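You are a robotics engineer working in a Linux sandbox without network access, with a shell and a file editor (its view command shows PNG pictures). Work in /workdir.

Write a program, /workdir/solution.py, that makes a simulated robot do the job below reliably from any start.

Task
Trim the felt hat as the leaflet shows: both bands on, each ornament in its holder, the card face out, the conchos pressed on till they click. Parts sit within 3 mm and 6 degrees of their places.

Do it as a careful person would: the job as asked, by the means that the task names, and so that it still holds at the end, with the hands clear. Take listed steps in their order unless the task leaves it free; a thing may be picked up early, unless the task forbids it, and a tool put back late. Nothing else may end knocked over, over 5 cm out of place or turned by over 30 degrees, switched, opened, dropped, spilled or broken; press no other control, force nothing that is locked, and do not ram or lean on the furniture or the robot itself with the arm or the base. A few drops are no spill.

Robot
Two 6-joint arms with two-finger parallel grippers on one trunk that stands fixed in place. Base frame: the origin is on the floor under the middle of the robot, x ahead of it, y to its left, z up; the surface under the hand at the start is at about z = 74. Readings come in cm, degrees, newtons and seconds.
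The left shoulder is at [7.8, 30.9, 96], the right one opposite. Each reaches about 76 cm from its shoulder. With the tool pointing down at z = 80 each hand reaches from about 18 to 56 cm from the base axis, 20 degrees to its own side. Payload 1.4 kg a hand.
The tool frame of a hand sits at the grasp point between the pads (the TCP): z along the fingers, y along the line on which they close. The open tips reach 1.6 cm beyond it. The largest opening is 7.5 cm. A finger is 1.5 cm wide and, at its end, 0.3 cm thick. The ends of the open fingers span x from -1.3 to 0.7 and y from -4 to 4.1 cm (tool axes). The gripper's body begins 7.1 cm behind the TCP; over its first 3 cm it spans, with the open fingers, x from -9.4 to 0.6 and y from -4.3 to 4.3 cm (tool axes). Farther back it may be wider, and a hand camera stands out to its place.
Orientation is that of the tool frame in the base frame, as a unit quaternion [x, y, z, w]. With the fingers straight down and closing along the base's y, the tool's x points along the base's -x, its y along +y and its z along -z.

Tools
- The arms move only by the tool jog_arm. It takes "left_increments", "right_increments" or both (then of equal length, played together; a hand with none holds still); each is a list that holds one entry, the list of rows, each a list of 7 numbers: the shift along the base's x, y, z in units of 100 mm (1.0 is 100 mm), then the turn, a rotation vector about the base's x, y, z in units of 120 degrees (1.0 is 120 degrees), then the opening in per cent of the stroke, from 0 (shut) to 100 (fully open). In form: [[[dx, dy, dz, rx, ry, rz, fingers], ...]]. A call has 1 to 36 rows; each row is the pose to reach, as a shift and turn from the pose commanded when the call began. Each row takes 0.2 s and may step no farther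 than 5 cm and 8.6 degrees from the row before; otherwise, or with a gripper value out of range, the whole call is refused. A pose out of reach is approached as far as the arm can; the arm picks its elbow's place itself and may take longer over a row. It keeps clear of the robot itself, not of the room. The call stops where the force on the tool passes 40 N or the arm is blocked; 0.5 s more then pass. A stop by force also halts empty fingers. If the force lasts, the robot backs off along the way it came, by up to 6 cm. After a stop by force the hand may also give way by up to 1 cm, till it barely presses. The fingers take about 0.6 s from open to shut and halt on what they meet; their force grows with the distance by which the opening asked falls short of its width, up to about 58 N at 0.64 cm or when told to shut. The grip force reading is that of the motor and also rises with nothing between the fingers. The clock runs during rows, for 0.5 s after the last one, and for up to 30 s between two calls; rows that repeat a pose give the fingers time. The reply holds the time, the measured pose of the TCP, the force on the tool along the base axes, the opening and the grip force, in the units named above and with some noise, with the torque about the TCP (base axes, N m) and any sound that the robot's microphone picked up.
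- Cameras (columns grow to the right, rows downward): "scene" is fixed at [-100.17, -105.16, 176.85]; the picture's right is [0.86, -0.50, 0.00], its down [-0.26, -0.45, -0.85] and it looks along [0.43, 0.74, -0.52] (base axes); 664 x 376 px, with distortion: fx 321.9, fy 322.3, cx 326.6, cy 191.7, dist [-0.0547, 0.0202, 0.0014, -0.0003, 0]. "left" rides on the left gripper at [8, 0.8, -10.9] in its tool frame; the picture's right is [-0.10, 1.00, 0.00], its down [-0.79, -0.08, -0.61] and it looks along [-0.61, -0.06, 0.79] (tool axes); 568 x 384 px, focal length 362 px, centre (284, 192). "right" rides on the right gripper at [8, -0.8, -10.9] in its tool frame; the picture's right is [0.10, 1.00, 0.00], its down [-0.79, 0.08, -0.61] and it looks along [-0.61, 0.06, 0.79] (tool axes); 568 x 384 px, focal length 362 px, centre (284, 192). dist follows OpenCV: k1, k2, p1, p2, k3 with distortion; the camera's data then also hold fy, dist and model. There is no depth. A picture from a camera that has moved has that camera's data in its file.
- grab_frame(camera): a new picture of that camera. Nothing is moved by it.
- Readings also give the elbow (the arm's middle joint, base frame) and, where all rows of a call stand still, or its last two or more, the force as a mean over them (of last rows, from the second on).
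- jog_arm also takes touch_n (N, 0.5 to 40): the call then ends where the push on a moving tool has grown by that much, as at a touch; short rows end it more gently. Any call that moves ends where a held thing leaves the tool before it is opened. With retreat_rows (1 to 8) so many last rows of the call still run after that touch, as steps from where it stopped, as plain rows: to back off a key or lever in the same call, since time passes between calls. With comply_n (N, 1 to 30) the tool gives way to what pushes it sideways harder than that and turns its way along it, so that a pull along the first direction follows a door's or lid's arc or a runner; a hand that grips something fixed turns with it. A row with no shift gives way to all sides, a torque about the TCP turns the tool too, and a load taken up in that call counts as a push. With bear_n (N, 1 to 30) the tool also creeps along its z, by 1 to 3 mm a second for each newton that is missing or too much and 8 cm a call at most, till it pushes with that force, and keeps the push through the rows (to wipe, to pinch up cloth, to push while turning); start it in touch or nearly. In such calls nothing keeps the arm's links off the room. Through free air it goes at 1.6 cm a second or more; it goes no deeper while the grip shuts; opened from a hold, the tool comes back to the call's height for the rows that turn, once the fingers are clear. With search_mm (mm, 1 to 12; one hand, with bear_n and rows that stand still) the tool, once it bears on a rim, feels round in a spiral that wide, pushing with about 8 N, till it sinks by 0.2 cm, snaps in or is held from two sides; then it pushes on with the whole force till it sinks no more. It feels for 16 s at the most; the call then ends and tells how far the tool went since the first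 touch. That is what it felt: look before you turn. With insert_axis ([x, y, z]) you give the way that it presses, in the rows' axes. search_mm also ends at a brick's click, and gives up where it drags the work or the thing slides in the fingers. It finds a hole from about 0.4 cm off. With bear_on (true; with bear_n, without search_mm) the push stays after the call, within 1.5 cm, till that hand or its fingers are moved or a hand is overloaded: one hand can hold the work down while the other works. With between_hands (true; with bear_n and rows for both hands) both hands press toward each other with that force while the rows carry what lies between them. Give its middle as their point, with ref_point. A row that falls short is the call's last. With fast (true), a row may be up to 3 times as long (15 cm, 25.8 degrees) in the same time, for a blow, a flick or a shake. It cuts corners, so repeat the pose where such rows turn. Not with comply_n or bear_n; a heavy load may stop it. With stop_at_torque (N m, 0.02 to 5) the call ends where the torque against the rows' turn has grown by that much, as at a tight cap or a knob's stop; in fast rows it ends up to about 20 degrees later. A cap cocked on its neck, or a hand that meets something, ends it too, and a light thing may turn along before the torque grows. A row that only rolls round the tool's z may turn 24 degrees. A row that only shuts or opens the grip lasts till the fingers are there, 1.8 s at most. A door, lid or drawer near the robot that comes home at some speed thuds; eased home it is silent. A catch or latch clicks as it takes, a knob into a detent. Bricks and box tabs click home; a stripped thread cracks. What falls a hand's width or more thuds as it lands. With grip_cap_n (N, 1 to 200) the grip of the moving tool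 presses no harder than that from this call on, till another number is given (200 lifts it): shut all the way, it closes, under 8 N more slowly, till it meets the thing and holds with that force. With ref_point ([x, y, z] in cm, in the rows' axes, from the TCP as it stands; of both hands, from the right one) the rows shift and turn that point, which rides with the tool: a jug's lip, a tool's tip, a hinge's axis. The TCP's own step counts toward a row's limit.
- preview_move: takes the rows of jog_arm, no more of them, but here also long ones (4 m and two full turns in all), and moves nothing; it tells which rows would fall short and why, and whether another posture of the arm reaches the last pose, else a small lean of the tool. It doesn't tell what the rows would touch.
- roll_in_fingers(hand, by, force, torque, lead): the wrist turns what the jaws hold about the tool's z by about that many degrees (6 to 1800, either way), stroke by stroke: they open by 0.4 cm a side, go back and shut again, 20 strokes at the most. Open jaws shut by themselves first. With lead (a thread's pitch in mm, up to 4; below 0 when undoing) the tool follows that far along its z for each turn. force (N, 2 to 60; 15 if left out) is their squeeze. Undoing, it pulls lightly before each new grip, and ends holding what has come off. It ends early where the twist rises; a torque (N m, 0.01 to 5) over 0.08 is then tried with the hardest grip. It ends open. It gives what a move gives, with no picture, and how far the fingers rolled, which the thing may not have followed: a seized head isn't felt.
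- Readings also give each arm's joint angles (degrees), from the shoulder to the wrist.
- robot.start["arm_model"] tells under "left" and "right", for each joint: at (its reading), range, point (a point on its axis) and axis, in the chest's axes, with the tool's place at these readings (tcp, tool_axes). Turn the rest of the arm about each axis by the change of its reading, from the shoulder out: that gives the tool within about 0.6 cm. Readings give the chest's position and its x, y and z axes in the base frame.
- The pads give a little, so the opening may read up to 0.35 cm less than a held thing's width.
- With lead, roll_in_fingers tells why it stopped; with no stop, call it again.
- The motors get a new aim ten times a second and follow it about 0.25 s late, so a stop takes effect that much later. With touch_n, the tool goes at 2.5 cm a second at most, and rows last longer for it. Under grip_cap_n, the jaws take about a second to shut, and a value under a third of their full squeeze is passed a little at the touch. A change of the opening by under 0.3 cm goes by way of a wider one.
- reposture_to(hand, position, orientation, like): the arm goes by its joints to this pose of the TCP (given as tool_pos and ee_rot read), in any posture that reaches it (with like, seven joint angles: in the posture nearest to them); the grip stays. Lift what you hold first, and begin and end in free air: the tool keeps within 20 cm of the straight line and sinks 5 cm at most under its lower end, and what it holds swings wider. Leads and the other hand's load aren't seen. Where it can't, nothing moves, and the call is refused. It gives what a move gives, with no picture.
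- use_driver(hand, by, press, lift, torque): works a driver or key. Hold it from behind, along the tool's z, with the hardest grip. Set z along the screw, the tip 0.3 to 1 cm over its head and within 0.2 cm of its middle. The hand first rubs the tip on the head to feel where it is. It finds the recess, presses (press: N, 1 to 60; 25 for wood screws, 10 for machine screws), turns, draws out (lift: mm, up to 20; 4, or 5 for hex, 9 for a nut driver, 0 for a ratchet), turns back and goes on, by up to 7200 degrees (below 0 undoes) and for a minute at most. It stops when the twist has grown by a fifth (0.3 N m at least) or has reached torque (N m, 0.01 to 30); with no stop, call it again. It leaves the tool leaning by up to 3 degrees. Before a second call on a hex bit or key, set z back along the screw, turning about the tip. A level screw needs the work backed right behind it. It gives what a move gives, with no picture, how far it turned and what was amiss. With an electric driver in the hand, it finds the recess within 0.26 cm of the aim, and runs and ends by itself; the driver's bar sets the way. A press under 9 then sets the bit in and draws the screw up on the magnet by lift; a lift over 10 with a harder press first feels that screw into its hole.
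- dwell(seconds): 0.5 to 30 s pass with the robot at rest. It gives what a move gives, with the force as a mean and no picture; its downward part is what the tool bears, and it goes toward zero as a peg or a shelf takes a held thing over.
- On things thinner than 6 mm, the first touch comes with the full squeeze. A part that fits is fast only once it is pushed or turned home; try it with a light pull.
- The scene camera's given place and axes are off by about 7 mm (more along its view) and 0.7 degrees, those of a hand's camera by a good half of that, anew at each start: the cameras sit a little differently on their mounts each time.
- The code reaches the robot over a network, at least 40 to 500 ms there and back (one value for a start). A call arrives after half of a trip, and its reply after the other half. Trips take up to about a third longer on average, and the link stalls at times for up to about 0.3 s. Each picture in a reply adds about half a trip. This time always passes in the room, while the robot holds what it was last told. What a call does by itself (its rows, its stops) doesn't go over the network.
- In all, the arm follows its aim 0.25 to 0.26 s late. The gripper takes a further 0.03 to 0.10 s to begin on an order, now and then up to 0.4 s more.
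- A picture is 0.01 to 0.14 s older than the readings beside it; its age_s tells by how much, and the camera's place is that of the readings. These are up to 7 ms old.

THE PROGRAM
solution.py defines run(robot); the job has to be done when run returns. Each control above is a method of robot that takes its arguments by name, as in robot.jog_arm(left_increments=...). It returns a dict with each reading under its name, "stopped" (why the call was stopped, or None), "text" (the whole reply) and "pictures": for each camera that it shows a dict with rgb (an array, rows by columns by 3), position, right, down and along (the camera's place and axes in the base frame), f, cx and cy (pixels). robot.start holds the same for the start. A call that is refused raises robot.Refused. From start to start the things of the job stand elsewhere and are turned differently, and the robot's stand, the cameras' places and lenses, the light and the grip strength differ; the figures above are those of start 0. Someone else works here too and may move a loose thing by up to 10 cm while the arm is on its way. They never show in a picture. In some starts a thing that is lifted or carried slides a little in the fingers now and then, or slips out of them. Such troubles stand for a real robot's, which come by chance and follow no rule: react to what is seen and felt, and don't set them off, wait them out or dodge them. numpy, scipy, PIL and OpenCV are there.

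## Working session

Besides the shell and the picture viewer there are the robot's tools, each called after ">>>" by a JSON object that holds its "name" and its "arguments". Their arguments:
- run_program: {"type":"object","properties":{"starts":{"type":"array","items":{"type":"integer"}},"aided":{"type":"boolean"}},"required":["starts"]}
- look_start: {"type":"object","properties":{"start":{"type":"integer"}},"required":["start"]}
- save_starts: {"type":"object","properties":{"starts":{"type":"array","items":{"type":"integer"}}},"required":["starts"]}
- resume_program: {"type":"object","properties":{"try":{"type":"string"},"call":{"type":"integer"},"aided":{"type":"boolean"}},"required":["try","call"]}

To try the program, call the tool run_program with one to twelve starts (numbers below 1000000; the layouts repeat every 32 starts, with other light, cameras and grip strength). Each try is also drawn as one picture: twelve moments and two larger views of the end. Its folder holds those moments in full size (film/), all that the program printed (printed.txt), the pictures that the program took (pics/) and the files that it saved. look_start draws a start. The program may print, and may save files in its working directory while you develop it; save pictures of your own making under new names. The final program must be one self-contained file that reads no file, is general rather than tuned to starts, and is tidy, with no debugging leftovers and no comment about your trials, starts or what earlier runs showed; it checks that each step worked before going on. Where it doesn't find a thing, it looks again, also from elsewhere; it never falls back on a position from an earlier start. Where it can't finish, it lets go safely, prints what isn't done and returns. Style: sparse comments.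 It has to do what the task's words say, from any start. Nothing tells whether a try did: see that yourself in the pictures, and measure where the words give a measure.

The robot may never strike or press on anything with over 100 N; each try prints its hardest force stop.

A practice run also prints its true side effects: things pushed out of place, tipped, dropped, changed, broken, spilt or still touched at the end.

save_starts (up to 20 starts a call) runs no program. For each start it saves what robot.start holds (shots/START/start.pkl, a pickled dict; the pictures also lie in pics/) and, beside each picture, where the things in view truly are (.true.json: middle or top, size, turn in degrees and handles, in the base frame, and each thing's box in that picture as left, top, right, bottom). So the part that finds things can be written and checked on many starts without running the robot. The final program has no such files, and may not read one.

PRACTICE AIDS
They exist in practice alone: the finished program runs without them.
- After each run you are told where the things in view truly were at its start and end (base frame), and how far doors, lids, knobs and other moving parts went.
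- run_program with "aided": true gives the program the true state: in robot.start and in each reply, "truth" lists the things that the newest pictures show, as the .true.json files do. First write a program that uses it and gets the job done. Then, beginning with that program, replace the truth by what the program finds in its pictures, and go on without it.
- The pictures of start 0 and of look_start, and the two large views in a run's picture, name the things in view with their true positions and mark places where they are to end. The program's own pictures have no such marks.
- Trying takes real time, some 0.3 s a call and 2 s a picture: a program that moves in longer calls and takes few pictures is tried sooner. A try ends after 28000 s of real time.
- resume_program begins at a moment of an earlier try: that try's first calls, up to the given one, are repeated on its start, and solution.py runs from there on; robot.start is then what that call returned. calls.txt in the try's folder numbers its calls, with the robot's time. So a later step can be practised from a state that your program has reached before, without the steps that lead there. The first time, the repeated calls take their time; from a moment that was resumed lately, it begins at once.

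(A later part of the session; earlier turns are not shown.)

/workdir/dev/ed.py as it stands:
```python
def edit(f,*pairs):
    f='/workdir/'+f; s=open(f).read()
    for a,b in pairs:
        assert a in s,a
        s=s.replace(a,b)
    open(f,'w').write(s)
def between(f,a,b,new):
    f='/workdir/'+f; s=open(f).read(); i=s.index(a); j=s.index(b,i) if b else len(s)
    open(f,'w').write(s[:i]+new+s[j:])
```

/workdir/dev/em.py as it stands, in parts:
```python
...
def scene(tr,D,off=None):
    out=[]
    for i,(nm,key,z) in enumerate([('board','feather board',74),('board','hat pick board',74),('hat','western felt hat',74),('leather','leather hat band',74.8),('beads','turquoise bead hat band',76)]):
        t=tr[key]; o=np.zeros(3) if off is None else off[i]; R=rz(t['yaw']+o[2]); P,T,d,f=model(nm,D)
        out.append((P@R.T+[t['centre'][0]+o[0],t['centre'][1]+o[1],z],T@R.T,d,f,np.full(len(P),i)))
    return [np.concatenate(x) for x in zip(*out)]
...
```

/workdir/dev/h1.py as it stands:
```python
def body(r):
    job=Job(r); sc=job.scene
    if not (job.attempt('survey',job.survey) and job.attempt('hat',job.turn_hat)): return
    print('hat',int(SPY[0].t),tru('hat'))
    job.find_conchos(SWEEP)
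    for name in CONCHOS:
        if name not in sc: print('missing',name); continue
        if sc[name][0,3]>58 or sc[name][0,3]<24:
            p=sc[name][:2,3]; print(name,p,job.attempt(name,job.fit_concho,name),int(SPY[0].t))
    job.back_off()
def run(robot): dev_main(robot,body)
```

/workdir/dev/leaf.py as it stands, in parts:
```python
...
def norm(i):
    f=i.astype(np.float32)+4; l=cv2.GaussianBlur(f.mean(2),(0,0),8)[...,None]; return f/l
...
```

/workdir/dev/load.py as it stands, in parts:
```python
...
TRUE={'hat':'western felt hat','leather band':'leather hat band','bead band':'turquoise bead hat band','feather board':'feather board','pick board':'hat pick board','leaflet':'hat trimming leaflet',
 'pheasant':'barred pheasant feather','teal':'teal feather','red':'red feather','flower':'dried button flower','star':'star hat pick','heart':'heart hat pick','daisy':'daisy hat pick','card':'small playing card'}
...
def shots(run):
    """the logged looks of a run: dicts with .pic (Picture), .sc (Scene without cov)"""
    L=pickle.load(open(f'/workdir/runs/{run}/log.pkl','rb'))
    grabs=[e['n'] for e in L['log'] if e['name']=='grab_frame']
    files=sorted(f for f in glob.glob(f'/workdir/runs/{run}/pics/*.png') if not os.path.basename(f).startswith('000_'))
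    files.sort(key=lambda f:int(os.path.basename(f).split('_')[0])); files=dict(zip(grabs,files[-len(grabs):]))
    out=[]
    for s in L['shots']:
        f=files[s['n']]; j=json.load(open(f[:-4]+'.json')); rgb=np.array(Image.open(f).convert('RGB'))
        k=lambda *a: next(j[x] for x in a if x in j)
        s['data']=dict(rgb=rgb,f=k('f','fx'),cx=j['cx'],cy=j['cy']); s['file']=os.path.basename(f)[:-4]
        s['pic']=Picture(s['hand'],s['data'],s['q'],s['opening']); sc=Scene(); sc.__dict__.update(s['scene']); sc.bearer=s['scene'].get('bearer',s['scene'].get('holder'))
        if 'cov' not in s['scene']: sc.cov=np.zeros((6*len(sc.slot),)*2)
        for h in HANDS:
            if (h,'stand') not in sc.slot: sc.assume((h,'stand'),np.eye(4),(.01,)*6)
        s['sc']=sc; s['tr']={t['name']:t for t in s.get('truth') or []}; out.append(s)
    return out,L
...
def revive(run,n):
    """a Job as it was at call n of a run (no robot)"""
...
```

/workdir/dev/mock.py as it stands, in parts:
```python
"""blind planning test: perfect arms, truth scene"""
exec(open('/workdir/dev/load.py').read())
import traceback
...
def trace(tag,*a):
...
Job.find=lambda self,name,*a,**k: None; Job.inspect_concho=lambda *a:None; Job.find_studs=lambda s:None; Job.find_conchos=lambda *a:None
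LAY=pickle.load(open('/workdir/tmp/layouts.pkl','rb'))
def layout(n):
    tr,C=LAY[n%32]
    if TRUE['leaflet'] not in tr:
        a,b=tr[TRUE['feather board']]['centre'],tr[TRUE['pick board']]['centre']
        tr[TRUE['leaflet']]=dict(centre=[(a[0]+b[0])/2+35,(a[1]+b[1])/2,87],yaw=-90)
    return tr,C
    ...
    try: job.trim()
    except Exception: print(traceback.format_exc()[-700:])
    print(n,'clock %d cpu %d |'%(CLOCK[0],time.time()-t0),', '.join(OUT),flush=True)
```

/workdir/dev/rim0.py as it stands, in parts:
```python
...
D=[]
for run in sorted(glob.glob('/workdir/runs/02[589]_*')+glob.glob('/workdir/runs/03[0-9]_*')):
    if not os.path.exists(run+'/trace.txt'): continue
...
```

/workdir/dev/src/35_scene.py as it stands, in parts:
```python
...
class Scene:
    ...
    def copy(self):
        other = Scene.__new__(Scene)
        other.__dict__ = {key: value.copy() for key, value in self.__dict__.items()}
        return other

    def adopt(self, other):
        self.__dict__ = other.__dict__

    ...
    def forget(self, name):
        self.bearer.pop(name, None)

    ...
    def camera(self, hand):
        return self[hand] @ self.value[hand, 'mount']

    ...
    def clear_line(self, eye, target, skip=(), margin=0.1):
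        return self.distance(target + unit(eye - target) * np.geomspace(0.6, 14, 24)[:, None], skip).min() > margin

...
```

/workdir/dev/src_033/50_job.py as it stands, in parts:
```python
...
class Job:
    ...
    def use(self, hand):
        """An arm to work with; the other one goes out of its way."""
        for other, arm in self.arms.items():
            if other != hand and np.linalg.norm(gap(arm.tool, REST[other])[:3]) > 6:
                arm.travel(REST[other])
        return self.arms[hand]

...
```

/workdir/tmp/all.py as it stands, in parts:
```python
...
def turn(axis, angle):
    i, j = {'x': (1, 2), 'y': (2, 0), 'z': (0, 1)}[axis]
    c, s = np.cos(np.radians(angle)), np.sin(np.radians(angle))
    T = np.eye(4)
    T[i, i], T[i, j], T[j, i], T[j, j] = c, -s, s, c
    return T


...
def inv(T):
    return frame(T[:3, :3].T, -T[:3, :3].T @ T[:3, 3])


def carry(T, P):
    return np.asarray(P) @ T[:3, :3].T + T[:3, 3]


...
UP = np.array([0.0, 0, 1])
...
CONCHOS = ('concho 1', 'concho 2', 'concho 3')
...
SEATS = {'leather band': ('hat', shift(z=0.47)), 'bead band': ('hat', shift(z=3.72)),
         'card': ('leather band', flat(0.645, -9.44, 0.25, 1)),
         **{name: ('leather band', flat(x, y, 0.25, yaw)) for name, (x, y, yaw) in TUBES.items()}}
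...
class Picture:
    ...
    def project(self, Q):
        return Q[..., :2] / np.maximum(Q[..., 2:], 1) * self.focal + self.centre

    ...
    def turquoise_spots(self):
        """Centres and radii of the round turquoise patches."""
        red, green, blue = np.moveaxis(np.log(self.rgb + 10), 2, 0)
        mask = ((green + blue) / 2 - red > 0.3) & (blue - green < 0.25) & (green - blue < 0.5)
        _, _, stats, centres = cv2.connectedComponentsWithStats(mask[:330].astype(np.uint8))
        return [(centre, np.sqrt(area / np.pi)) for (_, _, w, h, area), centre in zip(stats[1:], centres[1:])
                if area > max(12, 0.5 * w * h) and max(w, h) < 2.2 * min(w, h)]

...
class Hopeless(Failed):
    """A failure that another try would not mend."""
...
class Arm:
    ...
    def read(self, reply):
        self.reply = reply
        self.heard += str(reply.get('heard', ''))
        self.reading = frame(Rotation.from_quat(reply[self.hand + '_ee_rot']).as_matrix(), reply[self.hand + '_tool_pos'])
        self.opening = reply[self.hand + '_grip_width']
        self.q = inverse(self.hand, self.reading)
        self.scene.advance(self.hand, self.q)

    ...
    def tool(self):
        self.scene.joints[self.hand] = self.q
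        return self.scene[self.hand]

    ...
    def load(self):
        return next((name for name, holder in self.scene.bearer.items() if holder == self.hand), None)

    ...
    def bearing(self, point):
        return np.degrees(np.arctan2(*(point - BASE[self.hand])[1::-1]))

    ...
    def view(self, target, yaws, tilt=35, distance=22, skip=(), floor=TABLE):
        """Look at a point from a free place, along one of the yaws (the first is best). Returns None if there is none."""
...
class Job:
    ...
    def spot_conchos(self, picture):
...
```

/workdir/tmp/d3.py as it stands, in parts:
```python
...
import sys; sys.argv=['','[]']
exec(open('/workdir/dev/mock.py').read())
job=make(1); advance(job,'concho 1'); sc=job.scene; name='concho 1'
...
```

```bash
cd /workdir && export OMP_NUM_THREADS=1 && sed -i "s#f='/workdir/'+f#f='/workdir/'+(f if '/' in f else 'dev/src/'+f)#" dev/ed.py && python3 tmp/e.py && cat > tmp/e.py <<'E'
exec(open('/workdir/dev/ed.py').read())
between('50_job.py','    def view_hat(self','    def band_seated','''    def view_hat(self, angle):
        """Look at the hat's holder side, if possible with the hand that is nearer. Returns the edge points found, by name."""
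        point = carry(self.scene['hat'] @ turn('z', angle), (0, -9, 2.5))
        for arm in sorted(self.arms.values(), key=lambda arm: np.linalg.norm(arm.tool[:3, 3] - point)):
            if seen := self.use(arm.hand).view(point, arm.bearing(point) + np.array([0, 20, -20, 40, -40]), 40, 24, list(SEATS)):
                trace('check', seen)
                return Counter({name: found for name, (found, _) in seen.items()})
        return Counter()

''')
E
python3 tmp/e.py; dev/build.sh full && grep -n "view_band\|check_band\|find_conchos" dev/src/*.py dev/h1.py; (timeout 570 python3 dev/mock.py "range(0,32,2)" > tmp/m0.txt 2>&1 & timeout 570 python3 dev/mock.py "range(1,32,2)" > tmp/m1.txt 2>&1; wait); cat tmp/m0.txt tmp/m1.txt | cut -c1-420
```

```text
2244 solution.py
dev/h1.py:5:    job.find_conchos(SWEEP)
0 clock 970 cpu 41 | stroke r -10 [ 39. -17.]press, stroke r -90 [ 39. -17.]press, leat r 0.0, bead r 0.8, card 4.6(y-0 t5 z5.2 tw0 sp0 l0), c1 l 2.1 t0, relay 1.2, c2 l 3.4 t38, relay 0.0, c3 l 2.8 t30, relay 0.0, star 4.2(y180 t15 z7.0 tw0 sp0 l0), heart 0.4, daisy 1.1, flower 1.0, red 0.5, teal 2.4, pheasant 1.1
2 clock 902 cpu 40 | leat r 0.5, bead r 0.8, card 3.1(y-0 t30 z5.2 tw0 sp0 l0), c1 l 0.0 t0, relay 0.8, c2 l 6.9 t20, relay 0.0, FAILED concho 2: there is no free way, relay 0.3, c3 l 0.0 t0, relay 0.0, star 0.0, heart 0.0, daisy 0.1, flower 0.1, red 0.1, teal 0.3, pheasant 0.3
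4 clock 912 cpu 34 | leat l 0.6, bead r 0.8, card 3.3(y-0 t25 z5.2 tw0 sp0 l0), c1 l 0.0 t0, relay 0.9, c2 l 0.0 t0, relay 0.0, c3 l 2.5 t30, relay 0.2, star 0.2, heart 0.0, daisy 0.1, flower 0.0, red 0.0, teal 0.1, pheasant 0.1
6 clock 882 cpu 40 | leat l 5.2, bead r 0.8, card 4.3(y-0 t0 z5.2 tw0 sp0 l0), c1 l 2.1 t20, relay 1.5, c2 r 2.5 t0, c3 l 3.0 t38, relay 0.2, star 1.1, heart 0.6, daisy 0.1, flower 0.1, red 0.4, teal 0.1, pheasant 0.3
8 clock 853 cpu 34 | leat l 0.3, bead r 0.8, card 2.9, c1 l 0.0 t0, relay 0.8, c2 l 0.0 t0, relay 0.0, c3 r 0.6 t0, star 0.3, heart 0.0, daisy 0.1, flower 0.0, red 0.0, teal 0.1, pheasant 0.1
10 clock 851 cpu 43 | leat r 0.9, bead r 0.8, card 3.8(y-0 t10 z5.2 tw0 sp0 l0), c1 l 0.0 t0, relay 1.4, c2 l 0.0 t0, relay 0.0, c3 r 3.7 t20, star 0.8, heart 0.4, daisy 0.1, flower 0.0, red 0.0, teal 0.1, pheasant 0.1
12 clock 877 cpu 43 | leat l 0.9, bead r 0.8, card 2.9, c1 l 0.8 t0, relay 0.8, c2 r 0.0 t0, c3 l 2.1 t10, relay 0.8, star 3.3(y180 t15 z7.0 tw0 sp0 l0), heart 0.0, daisy 1.3, flower 0.4, red 0.9, teal 1.4, pheasant 1.1
14 clock 917 cpu 41 | leat r 0.9, bead r 0.8, card 4.0(y-0 t5 z5.2 tw0 sp0 l0), c1 l 3.0 t38, relay 2.4, c2 l 2.5 t20, relay 0.7, c3 l 1.6 t20, relay 0.6, star 1.4, heart 0.9, daisy 0.2, flower 0.0, red 0.2, teal 0.1, pheasant 0.1
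16 clock 901 cpu 45 | leat l 0.9, bead r 0.8, card 3.5(y-0 t20 z5.2 tw0 sp0 l0), c1 l 0.0 t0, relay 2.8, c2 l 1.6 t20, relay 2.6, c3 l 0.0 t0, relay 1.7, star 1.6, heart 0.0, daisy 0.1, flower 0.0, red 0.0, teal 0.1, pheasant 0.1
18 clock 882 cpu 27 | leat r 0.0, bead r 0.8, card 4.5(y-0 t10 z5.2 tw0 sp0 l0), c1 l 1.5 t10, relay 0.8, c2 l 0.0 t0, relay 0.0, c3 r 3.5 t20, star 3.2(y180 t15 z7.0 tw0 sp0 l0), heart 0.0, daisy 0.8, flower 2.8, red 1.3, teal 2.4, pheasant 2.0
20 clock 913 cpu 25 | stroke r -90 [ 43. -21.]press, leat r 0.0, bead r 0.8, card 4.0(y-0 t10 z5.2 tw0 sp0 l0), c1 l 0.1 t0, relay 0.8, c2 r 3.4 t38, relay 1.0, c3 r 0.3 t0, star 7.8(y180 t30 z7.0 tw0 sp25 l0), heart 4.2(y180 t15 z6.6 tw0 sp0 l0), daisy 7.7(y180 t20 z6.9 tw20 sp25 l0), stroke r -90 [ 41. -17.]push, flower 2.1, red 2.0, teal 7.7(y180 t25 z8.8 tw0 sp25 l0), pheasant 3.3(y-0 t5 z9.0 tw0 sp0 l0)
~~~~^^^^^^^^^^^^^^^^^^^^^^^^^^^^^^^^^^^^^^^^^^^^^^^^^^^^^^^^^^^^^^^^^^^^^^^
  File "/workdir/tmp/all.py", line 2124, in attempt
    step(*arguments)
    ~~~~^^^^^^^^^^^^
  File "/workdir/tmp/all.py", line 2077, in fit_concho
    self.take_concho(name, scene['hat'] @ stud)
    ~~~~~~~~~~~~~~~~^^^^^^^^^^^^^^^^^^^^^^^^^^^
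  File "/workdir/tmp/all.py", line 1998, in take_concho
    direct = tilt_of(scene[name]) < 5 and self.plan_carry(self.arms['right'], name, scene[name], stud)
                     ~~~~~^^^^^^
  File "/workdir/tmp/all.py", line 578, in __getitem__
    return self[self.bearer[name]] @ self.value[name] if name else np.eye(4)
                ~~~~~~~~~~~^^^^^^
KeyError: 'concho 1'

22 clock 194 cpu 3 | leat r 0.5, bead r 0.8, card 3.5(y-0 t20 z5.2 tw0 sp0 l0)
~~~~^^^^^^^^^^^^^^^^^^^^^^^^^^^^^^^^^^^^^^^^^^^^^^^^^^^^^^^^^^^^^^^^^^^^^^^
  File "/workdir/tmp/all.py", line 2124, in attempt
    step(*arguments)
    ~~~~^^^^^^^^^^^^
  File "/workdir/tmp/all.py", line 2077, in fit_concho
    self.take_concho(name, scene['hat'] @ stud)
    ~~~~~~~~~~~~~~~~^^^^^^^^^^^^^^^^^^^^^^^^^^^
  File "/workdir/tmp/all.py", line 1998, in take_concho
    direct = tilt_of(scene[name]) < 5 and self.plan_carry(self.arms['right'], name, scene[name], stud)
                     ~~~~~^^^^^^
  File "/workdir/tmp/all.py", line 578, in __getitem__
    return self[self.bearer[name]] @ self.value[name] if name else np.eye(4)
                ~~~~~~~~~~~^^^^^^
KeyError: 'concho 1'

24 clock 194 cpu 3 | leat r 0.2, bead r 0.8, card 3.7(y-0 t15 z5.2 tw0 sp0 l0)
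~~~~^^^^^^^^^^^^^^^^^^^^^^^^^^^^^^^^^^^^^^^^^^^^^^^^^^^^^^^^^^^^^^^^^^^^^^^
  File "/workdir/tmp/all.py", line 2124, in attempt
    step(*arguments)
    ~~~~^^^^^^^^^^^^
  File "/workdir/tmp/all.py", line 2077, in fit_concho
    self.take_concho(name, scene['hat'] @ stud)
    ~~~~~~~~~~~~~~~~^^^^^^^^^^^^^^^^^^^^^^^^^^^
  File "/workdir/tmp/all.py", line 1998, in take_concho
    direct = tilt_of(scene[name]) < 5 and self.plan_carry(self.arms['right'], name, scene[name], stud)
                     ~~~~~^^^^^^
  File "/workdir/tmp/all.py", line 578, in __getitem__
    return self[self.bearer[name]] @ self.value[name] if name else np.eye(4)
                ~~~~~~~~~~~^^^^^^
KeyError: 'concho 3'

26 clock 376 cpu 8 | leat r 0.5, bead r 0.8, card 3.3(y-0 t25 z5.2 tw0 sp0 l0), c1 l 0.0 t0, relay 0.8, c2 l 0.0 t0, relay 0.0
~~~~^^^^^^^^^^^^^^^^^^^^^^^^^^^^^^^^^^^^^^^^^^^^^^^^^^^^^^^^^^^^^^^^^^^^^^^
  File "/workdir/tmp/all.py", line 2124, in attempt
    step(*arguments)
    ~~~~^^^^^^^^^^^^
  File "/workdir/tmp/all.py", line 2077, in fit_concho
    self.take_concho(name, scene['hat'] @ stud)
    ~~~~~~~~~~~~~~~~^^^^^^^^^^^^^^^^^^^^^^^^^^^
  File "/workdir/tmp/all.py", line 1998, in take_concho
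    direct = tilt_of(scene[name]) < 5 and self.plan_carry(self.arms['right'], name, scene[name], stud)
                     ~~~~~^^^^^^
  File "/workdir/tmp/all.py", line 578, in __getitem__
    return self[self.bearer[name]] @ self.value[name] if name else np.eye(4)
                ~~~~~~~~~~~^^^^^^
KeyError: 'concho 3'

28 clock 388 cpu 14 | leat r 0.0, bead r 0.8, card 4.3(y-0 t0 z5.2 tw0 sp0 l0), c1 l 0.0 t0, relay 1.5, c2 l 3.0 t38, relay 0.2
30 clock 866 cpu 36 | leat r 0.9, bead r 0.8, card 2.9, c1 l 0.0 t0, relay 0.8, c2 l 0.0 t0, relay 0.0, c3 r 0.8 t10, star 0.0, heart 0.0, daisy 0.1, flower 0.2, red 0.2, teal 0.2, pheasant 0.6
1 clock 894 cpu 64 | leat l 0.9, bead r 0.8, card 2.9, FAILED concho 1: a concho is out of reach, DRAG c2 l 8.4 [-11.  -3.] t48(90, 28, (48, 21.6)), c2 l 4.9 t38, relay 0.0, DRAG c3 l 2.3 [-8.  2.] t42(90, 0, (42, 18.900000000000002)), c3 l 3.1 t38, relay 0.8, star 2.0, heart 0.0, daisy 0.8, flower 0.4, red 3.4(y180 t0 z11.7 tw0 sp0 l4), teal 2.2, pheasant 2.0
3 clock 858 cpu 31 | leat r 0.0, bead r 0.8, card 4.5(y-0 t5 z5.2 tw0 sp0 l0), c1 l 0.0 t0, relay 1.9, c2 l 0.0 t0, relay 0.0, c3 r 0.5 t0, star 1.5, heart 0.9, daisy 0.1, flower 0.0, red 0.5, teal 0.2, pheasant 0.2
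5 clock 903 cpu 34 | leat l 1.0, bead r 0.8, card 3.7(y-0 t15 z5.2 tw0 sp0 l0), c1 l 0.0 t0, relay 1.2, c2 l 0.8 t10, relay 0.0, c3 l 0.3 t0, relay 0.0, star 0.5, heart 0.1, daisy 0.1, flower 0.0, red 0.0, teal 0.1, pheasant 0.1
7 clock 898 cpu 35 | leat r 0.8, bead r 0.8, card 3.6(y-0 t15 z5.2 tw0 sp0 l0), c1 l 0.0 t0, relay 1.5, c2 l 1.0 t10, relay 0.3, c3 l 1.9 t20, relay 0.7, star 0.7, heart 0.2, daisy 0.1, flower 0.0, red 0.0, teal 0.1, pheasant 0.1
9 clock 873 cpu 90 | leat r 1.2, bead r 0.8, card 3.7(y-0 t15 z5.2 tw0 sp0 l0), c1 l 0.0 t0, relay 0.9, c2 l 0.0 t0, relay 0.0, DRAG c3 r 8.1 [ 2. -2.] t42(90, -15, (42, 18.900000000000002)), c3 r 1.8 t20, star 0.4, heart 0.0, daisy 0.1, flower 0.0, red 0.0, teal 0.1, pheasant 0.1
11 clock 921 cpu 46 | stroke r -90 [35. -5.]press, leat l 0.4, bead r 1.2, card 3.7(y-0 t15 z5.2 tw0 sp0 l0), c1 l 0.8 t0, relay 2.2, c2 l 0.0 t0, relay 0.8, c3 l 0.0 t0, relay 0.8, star 2.4, heart 0.6, daisy 0.1, flower 0.0, red 0.0, teal 0.1, pheasant 0.1
13 clock 849 cpu 31 | leat l 0.6, bead r 0.8, card 2.9, c1 l 2.0 t10, relay 0.8, c2 r 0.0 t0, c3 l 0.0 t0, relay 0.5, star 1.1, heart 0.0, daisy 0.2, flower 0.2, red 0.2, teal 0.2, pheasant 1.1
~~~~^^^^^^^^^^^^^^^^^^^^^^^^^^^^^^^^^^^^^^^^^^^^^^^^^^^^^^^^^^^^^^^^^^^^^^^
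  File "/workdir/tmp/all.py", line 2124, in attempt
    step(*arguments)
    ~~~~^^^^^^^^^^^^
  File "/workdir/tmp/all.py", line 2077, in fit_concho
    self.take_concho(name, scene['hat'] @ stud)
    ~~~~~~~~~~~~~~~~^^^^^^^^^^^^^^^^^^^^^^^^^^^
  File "/workdir/tmp/all.py", line 1998, in take_concho
    direct = tilt_of(scene[name]) < 5 and self.plan_carry(self.arms['right'], name, scene[name], stud)
                     ~~~~~^^^^^^
  File "/workdir/tmp/all.py", line 578, in __getitem__
    return self[self.bearer[name]] @ self.value[name] if name else np.eye(4)
                ~~~~~~~~~~~^^^^^^
KeyError: 'concho 3'

15 clock 378 cpu 12 | leat r 0.0, bead r 0.8, card 3.5(y-0 t30 z5.2 tw0 sp0 l0), c1 l 0.0 t0, relay 0.8, c2 l 5.7 t38, relay 0.0
17 clock 870 cpu 32 | leat l 0.4, bead r 0.8, card 2.9, c1 l 0.0 t0, relay 0.8, c2 l 0.5 t0, relay 0.0, c3 r 0.0 t0, star 0.3, heart 0.0, daisy 0.1, flower 0.0, red 0.0, teal 0.1, pheasant 0.1
19 clock 902 cpu 33 | leat r 0.5, bead r 0.8, card 3.1(y-0 t30 z5.2 tw0 sp0 l0), c1 l 0.0 t0, relay 0.8, c2 l 0.0 t0, relay 0.0, c3 l 2.2 t20, relay 0.0, star 0.0, heart 0.0, daisy 0.1, flower 0.0, red 0.1, teal 0.2, pheasant 0.3
21 clock 961 cpu 33 | stroke r -90 [45. -8.]press, leat l 0.8, bead r 0.8, card 2.9, c1 l 0.0 t0, relay 0.8, c2 l 8.5 t38, relay 0.0, c3 l 2.6 t20, relay 0.0, star 3.6(y180 t5 z7.0 tw0 sp-25 l0), heart 0.1, daisy 1.6, flower 0.4, red 0.2, teal 1.8, pheasant 1.4
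~~~~^^^^^^^^^^^^^^^^^^^^^^^^^^^^^^^^^^^^^^^^^^^^^^^^^^^^^^^^^^^^^^^^^^^^^^^
  File "/workdir/tmp/all.py", line 2124, in attempt
    step(*arguments)
    ~~~~^^^^^^^^^^^^
  File "/workdir/tmp/all.py", line 2077, in fit_concho
    self.take_concho(name, scene['hat'] @ stud)
    ~~~~~~~~~~~~~~~~^^^^^^^^^^^^^^^^^^^^^^^^^^^
  File "/workdir/tmp/all.py", line 1998, in take_concho
    direct = tilt_of(scene[name]) < 5 and self.plan_carry(self.arms['right'], name, scene[name], stud)
                     ~~~~~^^^^^^
  File "/workdir/tmp/all.py", line 578, in __getitem__
    return self[self.bearer[name]] @ self.value[name] if name else np.eye(4)
                ~~~~~~~~~~~^^^^^^
KeyError: 'concho 3'

23 clock 386 cpu 14 | leat r 0.2, bead r 0.8, card 3.7(y-0 t15 z5.2 tw0 sp0 l0), c1 l 0.0 t0, relay 0.8, c2 l 0.0 t0, relay 0.0
25 clock 840 cpu 35 | leat r 0.9, bead r 0.8, card 3.7(y-0 t15 z5.2 tw0 sp0 l0), c1 r 0.8 t10, DRAG c2 l 1.7 [-6.  0.] t42(-90, 0, (42, 31.5)), c2 l 4.7 t38, relay 0.0, c3 r 0.0 t0, star 6.7(y180 t25 z7.0 tw0 sp25 l0), heart 2.2, daisy 5.3(y180 t10 z6.9 tw0 sp-25 l0), flower 1.2, red 1.5, teal 3.4(y-0 t10 z10.8 tw0 sp0 l0), pheasant 1.6
~~~~^^^^^^^^^^^^^^^^^^^^^^^^^^^^^^^^^^^^^^^^^^^^^^^^^^^^^^^^^^^^^^^^^^^^^^^
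  File "/workdir/tmp/all.py", line 2124, in attempt
    step(*arguments)
    ~~~~^^^^^^^^^^^^
  File "/workdir/tmp/all.py", line 2077, in fit_concho
    self.take_concho(name, scene['hat'] @ stud)
    ~~~~~~~~~~~~~~~~^^^^^^^^^^^^^^^^^^^^^^^^^^^
  File "/workdir/tmp/all.py", line 1998, in take_concho
    direct = tilt_of(scene[name]) < 5 and self.plan_carry(self.arms['right'], name, scene[name], stud)
                     ~~~~~^^^^^^
  File "/workdir/tmp/all.py", line 578, in __getitem__
    return self[self.bearer[name]] @ self.value[name] if name else np.eye(4)
                ~~~~~~~~~~~^^^^^^
KeyError: 'concho 3'

27 clock 387 cpu 12 | leat r 0.0, bead r 0.8, card 4.1(y-0 t5 z5.2 tw0 sp0 l0), c1 l 2.5 t30, relay 0.8, c2 l 5.6 t20, relay 0.3
~~~~^^^^^^^^^^^^^^^^^^^^^^^^^^^^^^^^^^^^^^^^^^^^^^^^^^^^^^^^^^^^^^^^^^^^^^^
  File "/workdir/tmp/all.py", line 2124, in attempt
    step(*arguments)
    ~~~~^^^^^^^^^^^^
  File "/workdir/tmp/all.py", line 2077, in fit_concho
    self.take_concho(name, scene['hat'] @ stud)
    ~~~~~~~~~~~~~~~~^^^^^^^^^^^^^^^^^^^^^^^^^^^
  File "/workdir/tmp/all.py", line 1998, in take_concho
    direct = tilt_of(scene[name]) < 5 and self.plan_carry(self.arms['right'], name, scene[name], stud)
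                     ~~~~~^^^^^^
  File "/workdir/tmp/all.py", line 578, in __getitem__
    return self[self.bearer[name]] @ self.value[name] if name else np.eye(4)
                ~~~~~~~~~~~^^^^^^
KeyError: 'concho 3'

29 clock 385 cpu 11 | leat l 0.5, bead r 1.2, card 2.9, c1 l 0.0 t0, relay 1.5, c2 l 0.0 t0, relay 0.6
```

```bash
cd /workdir && export OMP_NUM_THREADS=1 && python3 - <<'E'
s=open('/workdir/dev/mock.py').read().replace("Job.find_concho=lambda *a:None","Job.find_concho=lambda *a:(_ for _ in ()).throw(Hopeless('not to be found'))").replace("traceback.format_exc()[-700:]","traceback.format_exc()[-300:]"); open('/workdir/dev/mock.py','w').write(s)
E
cat > tmp/x.py <<'E'
exec(open('/workdir/dev/load.py').read())
LAY=pickle.load(open('/workdir/tmp/layouts.pkl','rb'))
new={}
for run in sorted(glob.glob('/workdir/runs/02[89]_*')+glob.glob('/workdir/runs/03[0-9]_*')):
    k=int(run.split('start')[1])%32; tr,C=LAY[k]
    if len(C)>=3: continue
    try: L=pickle.load(open(run+'/log.pkl','rb'))['log']
    except Exception: continue
    first=[]
    for e in L:
        ts=[t for t in e['r'].get('truth',[]) if 'concho' in t['name']]
        if any(t['centre'][2]>76.2 for t in ts) : break
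        for t in ts:
            if all(np.linalg.norm(np.subtract(t['centre'],c['centre']))>2 for c in C) and len(C)<3: C.append(t); print(run,k,t['centre'],t['tilt'])
pickle.dump(LAY,open('/workdir/tmp/layouts.pkl','wb'))
for k in range(32):
    tr,C=LAY[k]; print(k,tr[TRUE['hat']]['centre'][:2],tr[TRUE['hat']]['yaw'],tr[TRUE['feather board']]['centre'][:2],[(c['centre'][:2],c['tilt']) for c in C])
E
timeout 200 python3 tmp/x.py; timeout 200 python3 dev/mock.py "[2]" v | cut -c1-700
```

```text
/workdir/runs/033_start175 15 [63.9, 9.1, 74.5] 0
/workdir/runs/033_start183 23 [21.8, -9.5, 74.5] 0
/workdir/runs/033_start184 24 [67.2, 20.7, 74.5] 0
/workdir/runs/033_start184 24 [48.9, 5.6, 75.3] 0
/workdir/runs/033_start184 24 [66.6, 12.4, 74.5] 0
0 [38.7, -17.4] 90.0 [37.5, 13.0] [([26.5, 27.3], 0), ([64.9, 10.6], 0), ([60.1, 9.8], 0)]
1 [48.3, -8.0] -88.0 [42.8, 24.5] [([58.6, 21.1], 23), ([75.4, 17.1], 0), ([70.9, 23.3], 0)]
2 [42.5, -9.0] -90.0 [37.5, 21.8] [([41.4, 43.2], 0), ([46.2, 26.2], 0), ([50.6, 43.9], 0)]
3 [36.2, -14.2] -90.0 [31.0, 17.5] [([53.3, 19.1], 0), ([49.7, 8.8], 0), ([27.8, 17.4], 0)]
4 [38.7, -4.6] -87.0 [32.5, 28.0] [([38.8, 49.4], 0), ([56.7, 26.9], 0), ([62.4, 26.9], 0)]
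5 [37.8, -7.5] -87.0 [31.5, 25.6] [([56.8, 31.0], 0), ([28.3, 25.7], 0), ([57.2, 18.8], 0)]
6 [37.5, -14.0] -90.0 [31.8, 17.3] [([61.4, 24.3], 0), ([40.2, 6.7], 0), ([64.2, 14.5], 0)]
7 [38.0, -7.4] -90.0 [32.5, 23.0] [([35.9, 44.2], 0), ([25.9, 39.5], 0), ([48.2, 34.2], 28)]
8 [42.5, -4.0] -90.0 [36.6, 28.7] [([55.2, 28.0], 0), ([43.1, 47.4], 0), ([22.6, -1.2], 0)]
9 [39.3, -9.6] -88.0 [32.5, 21.3] [([44.7, 41.7], 0), ([53.8, 26.6], 0), ([17.6, -8.2], 0)]
10 [37.5, -9.0] -90.0 [30.4, 22.0] [([30.4, 42.7], 0), ([50.9, 22.1], 0), ([19.8, -1.8], 0)]
11 [34.9, -4.8] 5.0 [32.5, 28.0] [([29.3, 32.7], 0), ([42.7, 44.4], 0), ([49.2, 40.5], 0)]
12 [48.0, -8.6] -87.0 [40.8, 25.3] [([52.4, 37.1], 27), ([27.9, 1.2], 0), ([59.1, 18.3], 0)]
13 [47.5, -4.0] -90.0 [40.2, 30.7] [([59.1, 34.1], 0), ([29.1, -13.8], 0), ([37.0, 25.4], 0)]
14 [35.6, -9.5] -91.0 [31.9, 23.6] [([41.4, 12.3], 0), ([47.7, 27.0], 24), ([46.7, 33.7], 37)]
15 [42.7, -14.1] -90.0 [37.5, 18.0] [([32.5, 35.2], 0), ([53.2, 11.0], 28), ([63.9, 9.1], 0)]
16 [37.4, -4.5] -90.0 [31.3, 27.5] [([51.7, 33.6], 0), ([46.5, 40.2], 35), ([34.3, 45.3], 0)]
17 [42.5, -4.0] -90.0 [36.9, 28.1] [([40.3, 41.6], 25), ([58.5, 27.9], 0), ([23.8, -5.2], 0)]
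18 [40.9, -19.5] -89.0 [35.8, 12.0] [([55.7, 7.2], 0), ([46.4, 29.1], 0), ([54.3, 0.0], 0)]
19 [42.5, -9.0] -90.0 [37.3, 21.8] [([34.2, 26.6], 0), ([33.2, 41.4], 0), ([62.1, 28.7], 0)]
20 [43.2, -21.2] -4.0 [42.5, 13.0] [([35.7, 26.8], 0), ([62.4, -1.4], 0), ([50.4, -2.5], 0)]
21 [45.4, -8.4] 178.0 [41.0, 22.4] [([52.1, 39.4], 0), ([68.1, 24.3], 0), ([61.6, 19.5], 0)]
22 [47.5, -14.0] -90.0 [41.7, 18.1] []
23 [41.9, -13.1] -88.0 [37.5, 18.0] [([45.0, 35.8], 0), ([50.2, 35.1], 0), ([21.8, -9.5], 0)]
24 [47.1, -18.0] -93.0 [40.7, 14.8] [([67.2, 20.7], 0), ([48.9, 5.6], 0), ([66.6, 12.4], 0)]
25 [47.6, -13.1] -90.0 [41.5, 20.6] [([29.0, -6.6], 0), ([70.3, 14.9], 0), ([27.9, -14.6], 0)]
26 [47.5, -14.0] -90.0 [40.8, 17.1] [([45.8, 34.7], 0), ([50.9, 34.7], 0)]
27 [42.5, -19.0] -90.0 [36.7, 15.2] [([63.3, 15.3], 0), ([52.8, 6.1], 0)]
28 [37.5, -14.0] -90.0 [30.8, 17.1] [([41.4, 37.1], 0), ([64.6, 12.5], 0)]
29 [38.9, 1.1] -91.0 [31.5, 32.6] [([55.0, 32.7], 0), ([54.2, 27.9], 0)]
30 [44.1, -9.6] -87.0 [37.5, 23.0] [([45.1, 39.9], 0), ([38.0, 43.1], 0), ([24.2, 7.2], 0)]
31 [35.6, -8.9] -89.0 [31.0, 26.0] [([41.3, 37.7], 37), ([39.5, 11.5], 27), ([37.9, 16.8], 0)]
2 clock 902 cpu 54 | leat r 0.5, bead r 0.8, card 3.1(y-0 t30 z5.2 tw0 sp0 l0), c1 l 0.0 t0, relay 0.8, c2 l 6.9 t20, relay 0.0, FAILED concho 2: there is no free way @fit_concho:2079>relay:2020>travel:1152>route:25>route:1144, relay 0.3, c3 l 0.0 t0, relay 0.0, star 0.0(y180 t0 z7.0 tw0 sp0 l0), heart 0.0(y180 t0 z6.6 tw0 sp0 l0), daisy 0.1(y180 t5 z6.9 tw0 sp0 l0), flower 0.1(y-60 t0 z10.5 tw0 sp0 l0), red 0.1(y180 t5 z11.7 tw0 sp0 l0), teal 0.3(y180 t10 z12.8 tw0 sp0 l0), pheasant 0.3(y180 t10 z14.1 tw0 sp0 l0)
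```

>>> {"name": "look_start", "arguments": {"start": 1}}

```text
time: 0.0
left_tool_pos: [25.78, 46.85, 99.48]
left_ee_rot: [-0.005, 1.0, 0.003, -0.004]
left_wrist_force: [0.8, 0.2, 0.4]
left_wrist_torque: [0.01, 0.0, 0.01]
left_grip_width: 7.52
left_gripper_force: 0.0
left_joint angles: [-34.7, 5.3, 0.0, 95.8, 79.2, 90.5, -34.0]
left_elbow: [9.46, 32.45, 122.24]
right_tool_pos: [29.64, -14.97, 99.61]
right_ee_rot: [-0.006, 1.0, 0.004, -0.003]
right_wrist_force: [-0.1, 0.2, -0.2]
right_wrist_torque: [0.03, 0.03, 0.02]
right_grip_width: 7.52
right_gripper_force: 0.1
right_joint angles: [28.0, 10.2, 0.0, 89.9, 80.0, 89.4, 27.3]
right_elbow: [11.8, -26.99, 122.24]
chest position: [-0.02, 0.0, 95.98]
chest axes: [[1.0, 0.0, 0.0], [0.0, 1.0, 0.0], [0.0, 0.0, 1.0]]
pictures: runs/034_start1/pics/000_scene.png, runs/034_start1/pics/000_right.png, runs/034_start1/pics/000_left.png
```

```bash
cd /workdir && export OMP_NUM_THREADS=1 && cat runs/031_start33/trace.txt | cut -c1-200 | head -40; python3 - <<'E'
import cv2,numpy as np,glob
f=sorted(glob.glob('/workdir/runs/031_start33/pics/*_left.png'),key=lambda f:int(f.split('/')[-1].split('_')[0])); print([x.split('/')[-1] for x in f])
ims=[cv2.imread(x) for x in f[:18]]
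for I,x in zip(ims,f): cv2.putText(I,x.split('/')[-1],(3,14),0,.6,(0,255,0),2)
ims+= [0*ims[0]]*(-len(ims)%4)
cv2.imwrite('/workdir/tmp/a.png',cv2.resize(np.vstack([np.hstack(ims[i:i+4]) for i in range(0,len(ims),4)]),None,fx=.8,fy=.8,interpolation=cv2.INTER_AREA))
E
```

```text
[9 22s] found feather board [43.12 23.71 74.  ] -96.46 | ((42.80 24.50 75.90) -95.00 0 (74.00 77.80))
[9 22s] found leather band [39.91 23.7  74.83] -96.77 | ((39.10 24.50 76.20) -95.00 0 (74.80 77.60))
[22 80s] found pick board [ 41.1 -43.   74. ] -86.75 | ((40.30 -41.50 75.50) -85.00 0 (74.00 77.00))
[22 80s] found bead band [ 36.47 -43.31  76.12] 93.40 | ((35.90 -41.90 76.00) -85.00 0 (75.60 76.40))
[26 118s] found hat [48.97 -8.39 74.  ] -87.95 | ((48.30 -8.00 79.60) -88.00 0 (74.00 85.20))
[26 118s] leaflet ([ 78.41 -11.64  74.  ] -84.12)
[26 118s] DONE survey
[28 151s] studs 0.16 0 pick bo 16/16 hat 66/87
[28 151s] DONE hat | ((48.30 -8.00 79.60) -88.00 0 (74.00 85.20))
[33 161s] spot [59.94 20.7  74.  ] 0.00 20
[33 161s] spot [71.8  22.98 74.  ] 0.00 28
[50 218s] Traceback (most recent call last):
  File "solution.py", line 2131, in dev_main
    try: body(SPY[0])
         ~~~~^^^^^^^^
  File "solution.py", line 2173, in body
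    job.find_conchos(SWEEP)
    ~~~~~~~~~~~~~~~~^^^^^^^
  File "solution.py", line 1791, in find_conchos
    self.spot_conchos(self.glance(self.use(hand), *view))
                      ~~~~~~~~~~~^^^^^^^^^^^^^^^^^^^^^^^
  File "solution.py", line 1308, in glance
    arm.travel(aim((x, y, z), yaw, pitch), STROKE)
    ~~~~~~~~~~^^^^^^^^^^^^^^^^^^^^^^^^^^^^^^^^^^^^
  File "solution.py", line 1135, in travel
    corners = self.route(goal, self.opening)
  File "solution.py", line 1102, in route
    raise Failed('a place is out of reach')
<run_path>.Failed: a place is out of reach

['000_left.png', '004_left.png', '006_left.png', '009_left.png', '012_left.png', '015_left.png', '017_left.png', '040_left.png', '043_left.png', '045_left.png', '048_left.png', '050_left.png', '053_left.png', '055_left.png', '058_left.png', '060_left.png']
```

View /workdir/tmp/a.png

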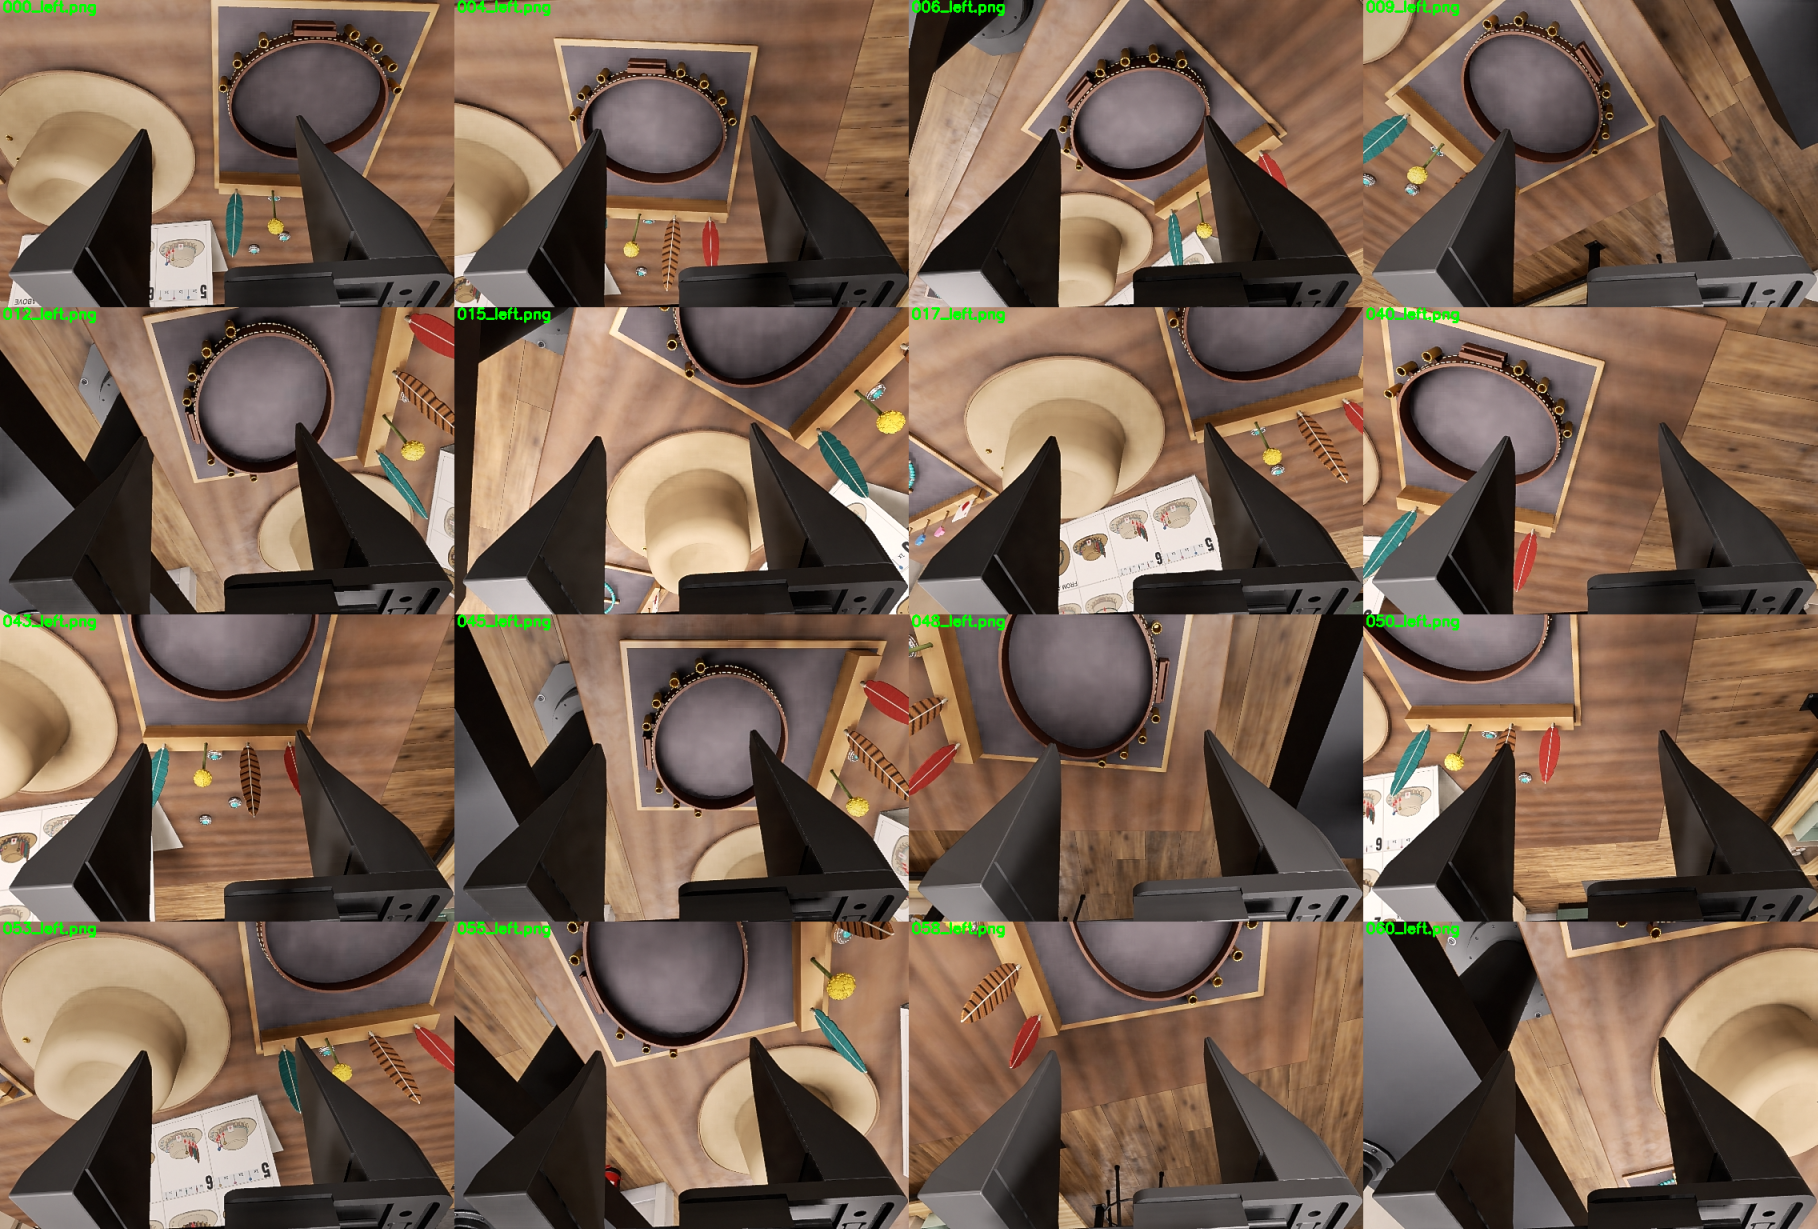

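```bash
cd /workdir && export OMP_NUM_THREADS=1 && cat > tmp/x.py <<'E'
exec(open('/workdir/dev/load.py').read())
job,S,L=revive('031_start33',31)
def trace(*a): print(*a)
for s in S:
    if s['n']<30: continue
    p=s['pic']; job.scene.adopt(s['sc'].copy()); sc=job.scene; sc.cov=sc.cov.astype(float)
    for c in CONCHOS: sc.forget(c)
    cam=sc.camera(p.hand); print(s['n'],s['file'],p.project(carry(inv(cam),np.array([76.3,16.7,75]))))
    for u,r in p.turquoise_spots():
        ray=carry(cam,np.r_[(u-p.centre)/p.focal,1])-cam[:3,3]; d=(75.3-cam[2,3])/min(ray[2],-.1); P=cam[:3,3]+d*ray
        print('   ',u,round(r,1),P,round(r*d/p.focal,2),sc.clear_line(cam[:3,3],P+UP))
    job.spot_conchos(p)
E
timeout 200 python3 tmp/x.py
```

```text
31 040_left [113.13 340.18]
33 043_left [255.88 259.58]
    [268.07 178.04] 2.9 [59.68 20.73 75.3 ] 0.37 True
    [293.45 237.85] 2.5 [71.44 23.   75.3 ] 0.37 True
spot [59.94 20.7  74.  ] 0.0 20
spot [71.8  22.98 74.  ] 0.0 28
35 045_left [642.8  194.39]
37 048_left [-220.1   -11.81]
39 050_left [170.62 227.18]
    [158.09 151.57] 2.7 [59.61 20.83 75.3 ] 0.34 True
    [201.25 206.81] 2.3 [71.27 23.17 75.3 ] 0.34 True
spot [59.88 20.68 74.  ] 0.0 0
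spot [59.11 20.93 74.49] 25.000000000000004 26
spot [71.64 23.04 74.  ] 0.0 27
41 053_left [386.24 250.15]
    [408.38 163.5 ] 3.2 [59.69 20.76 75.3 ] 0.39 True
spot [59.95 20.83 74.  ] 0.0 18
43 055_left [702.71 -13.8 ]
    [489.78  15.78] 4.0 [59.45 20.56 75.3 ] 0.34 True
spot [59.59 20.44 74.  ] 0.0 17
45 058_left [-128.63    5.78]
47 060_left [ 974.5  -218.43]
50 064_right [-171.49  191.88]
```

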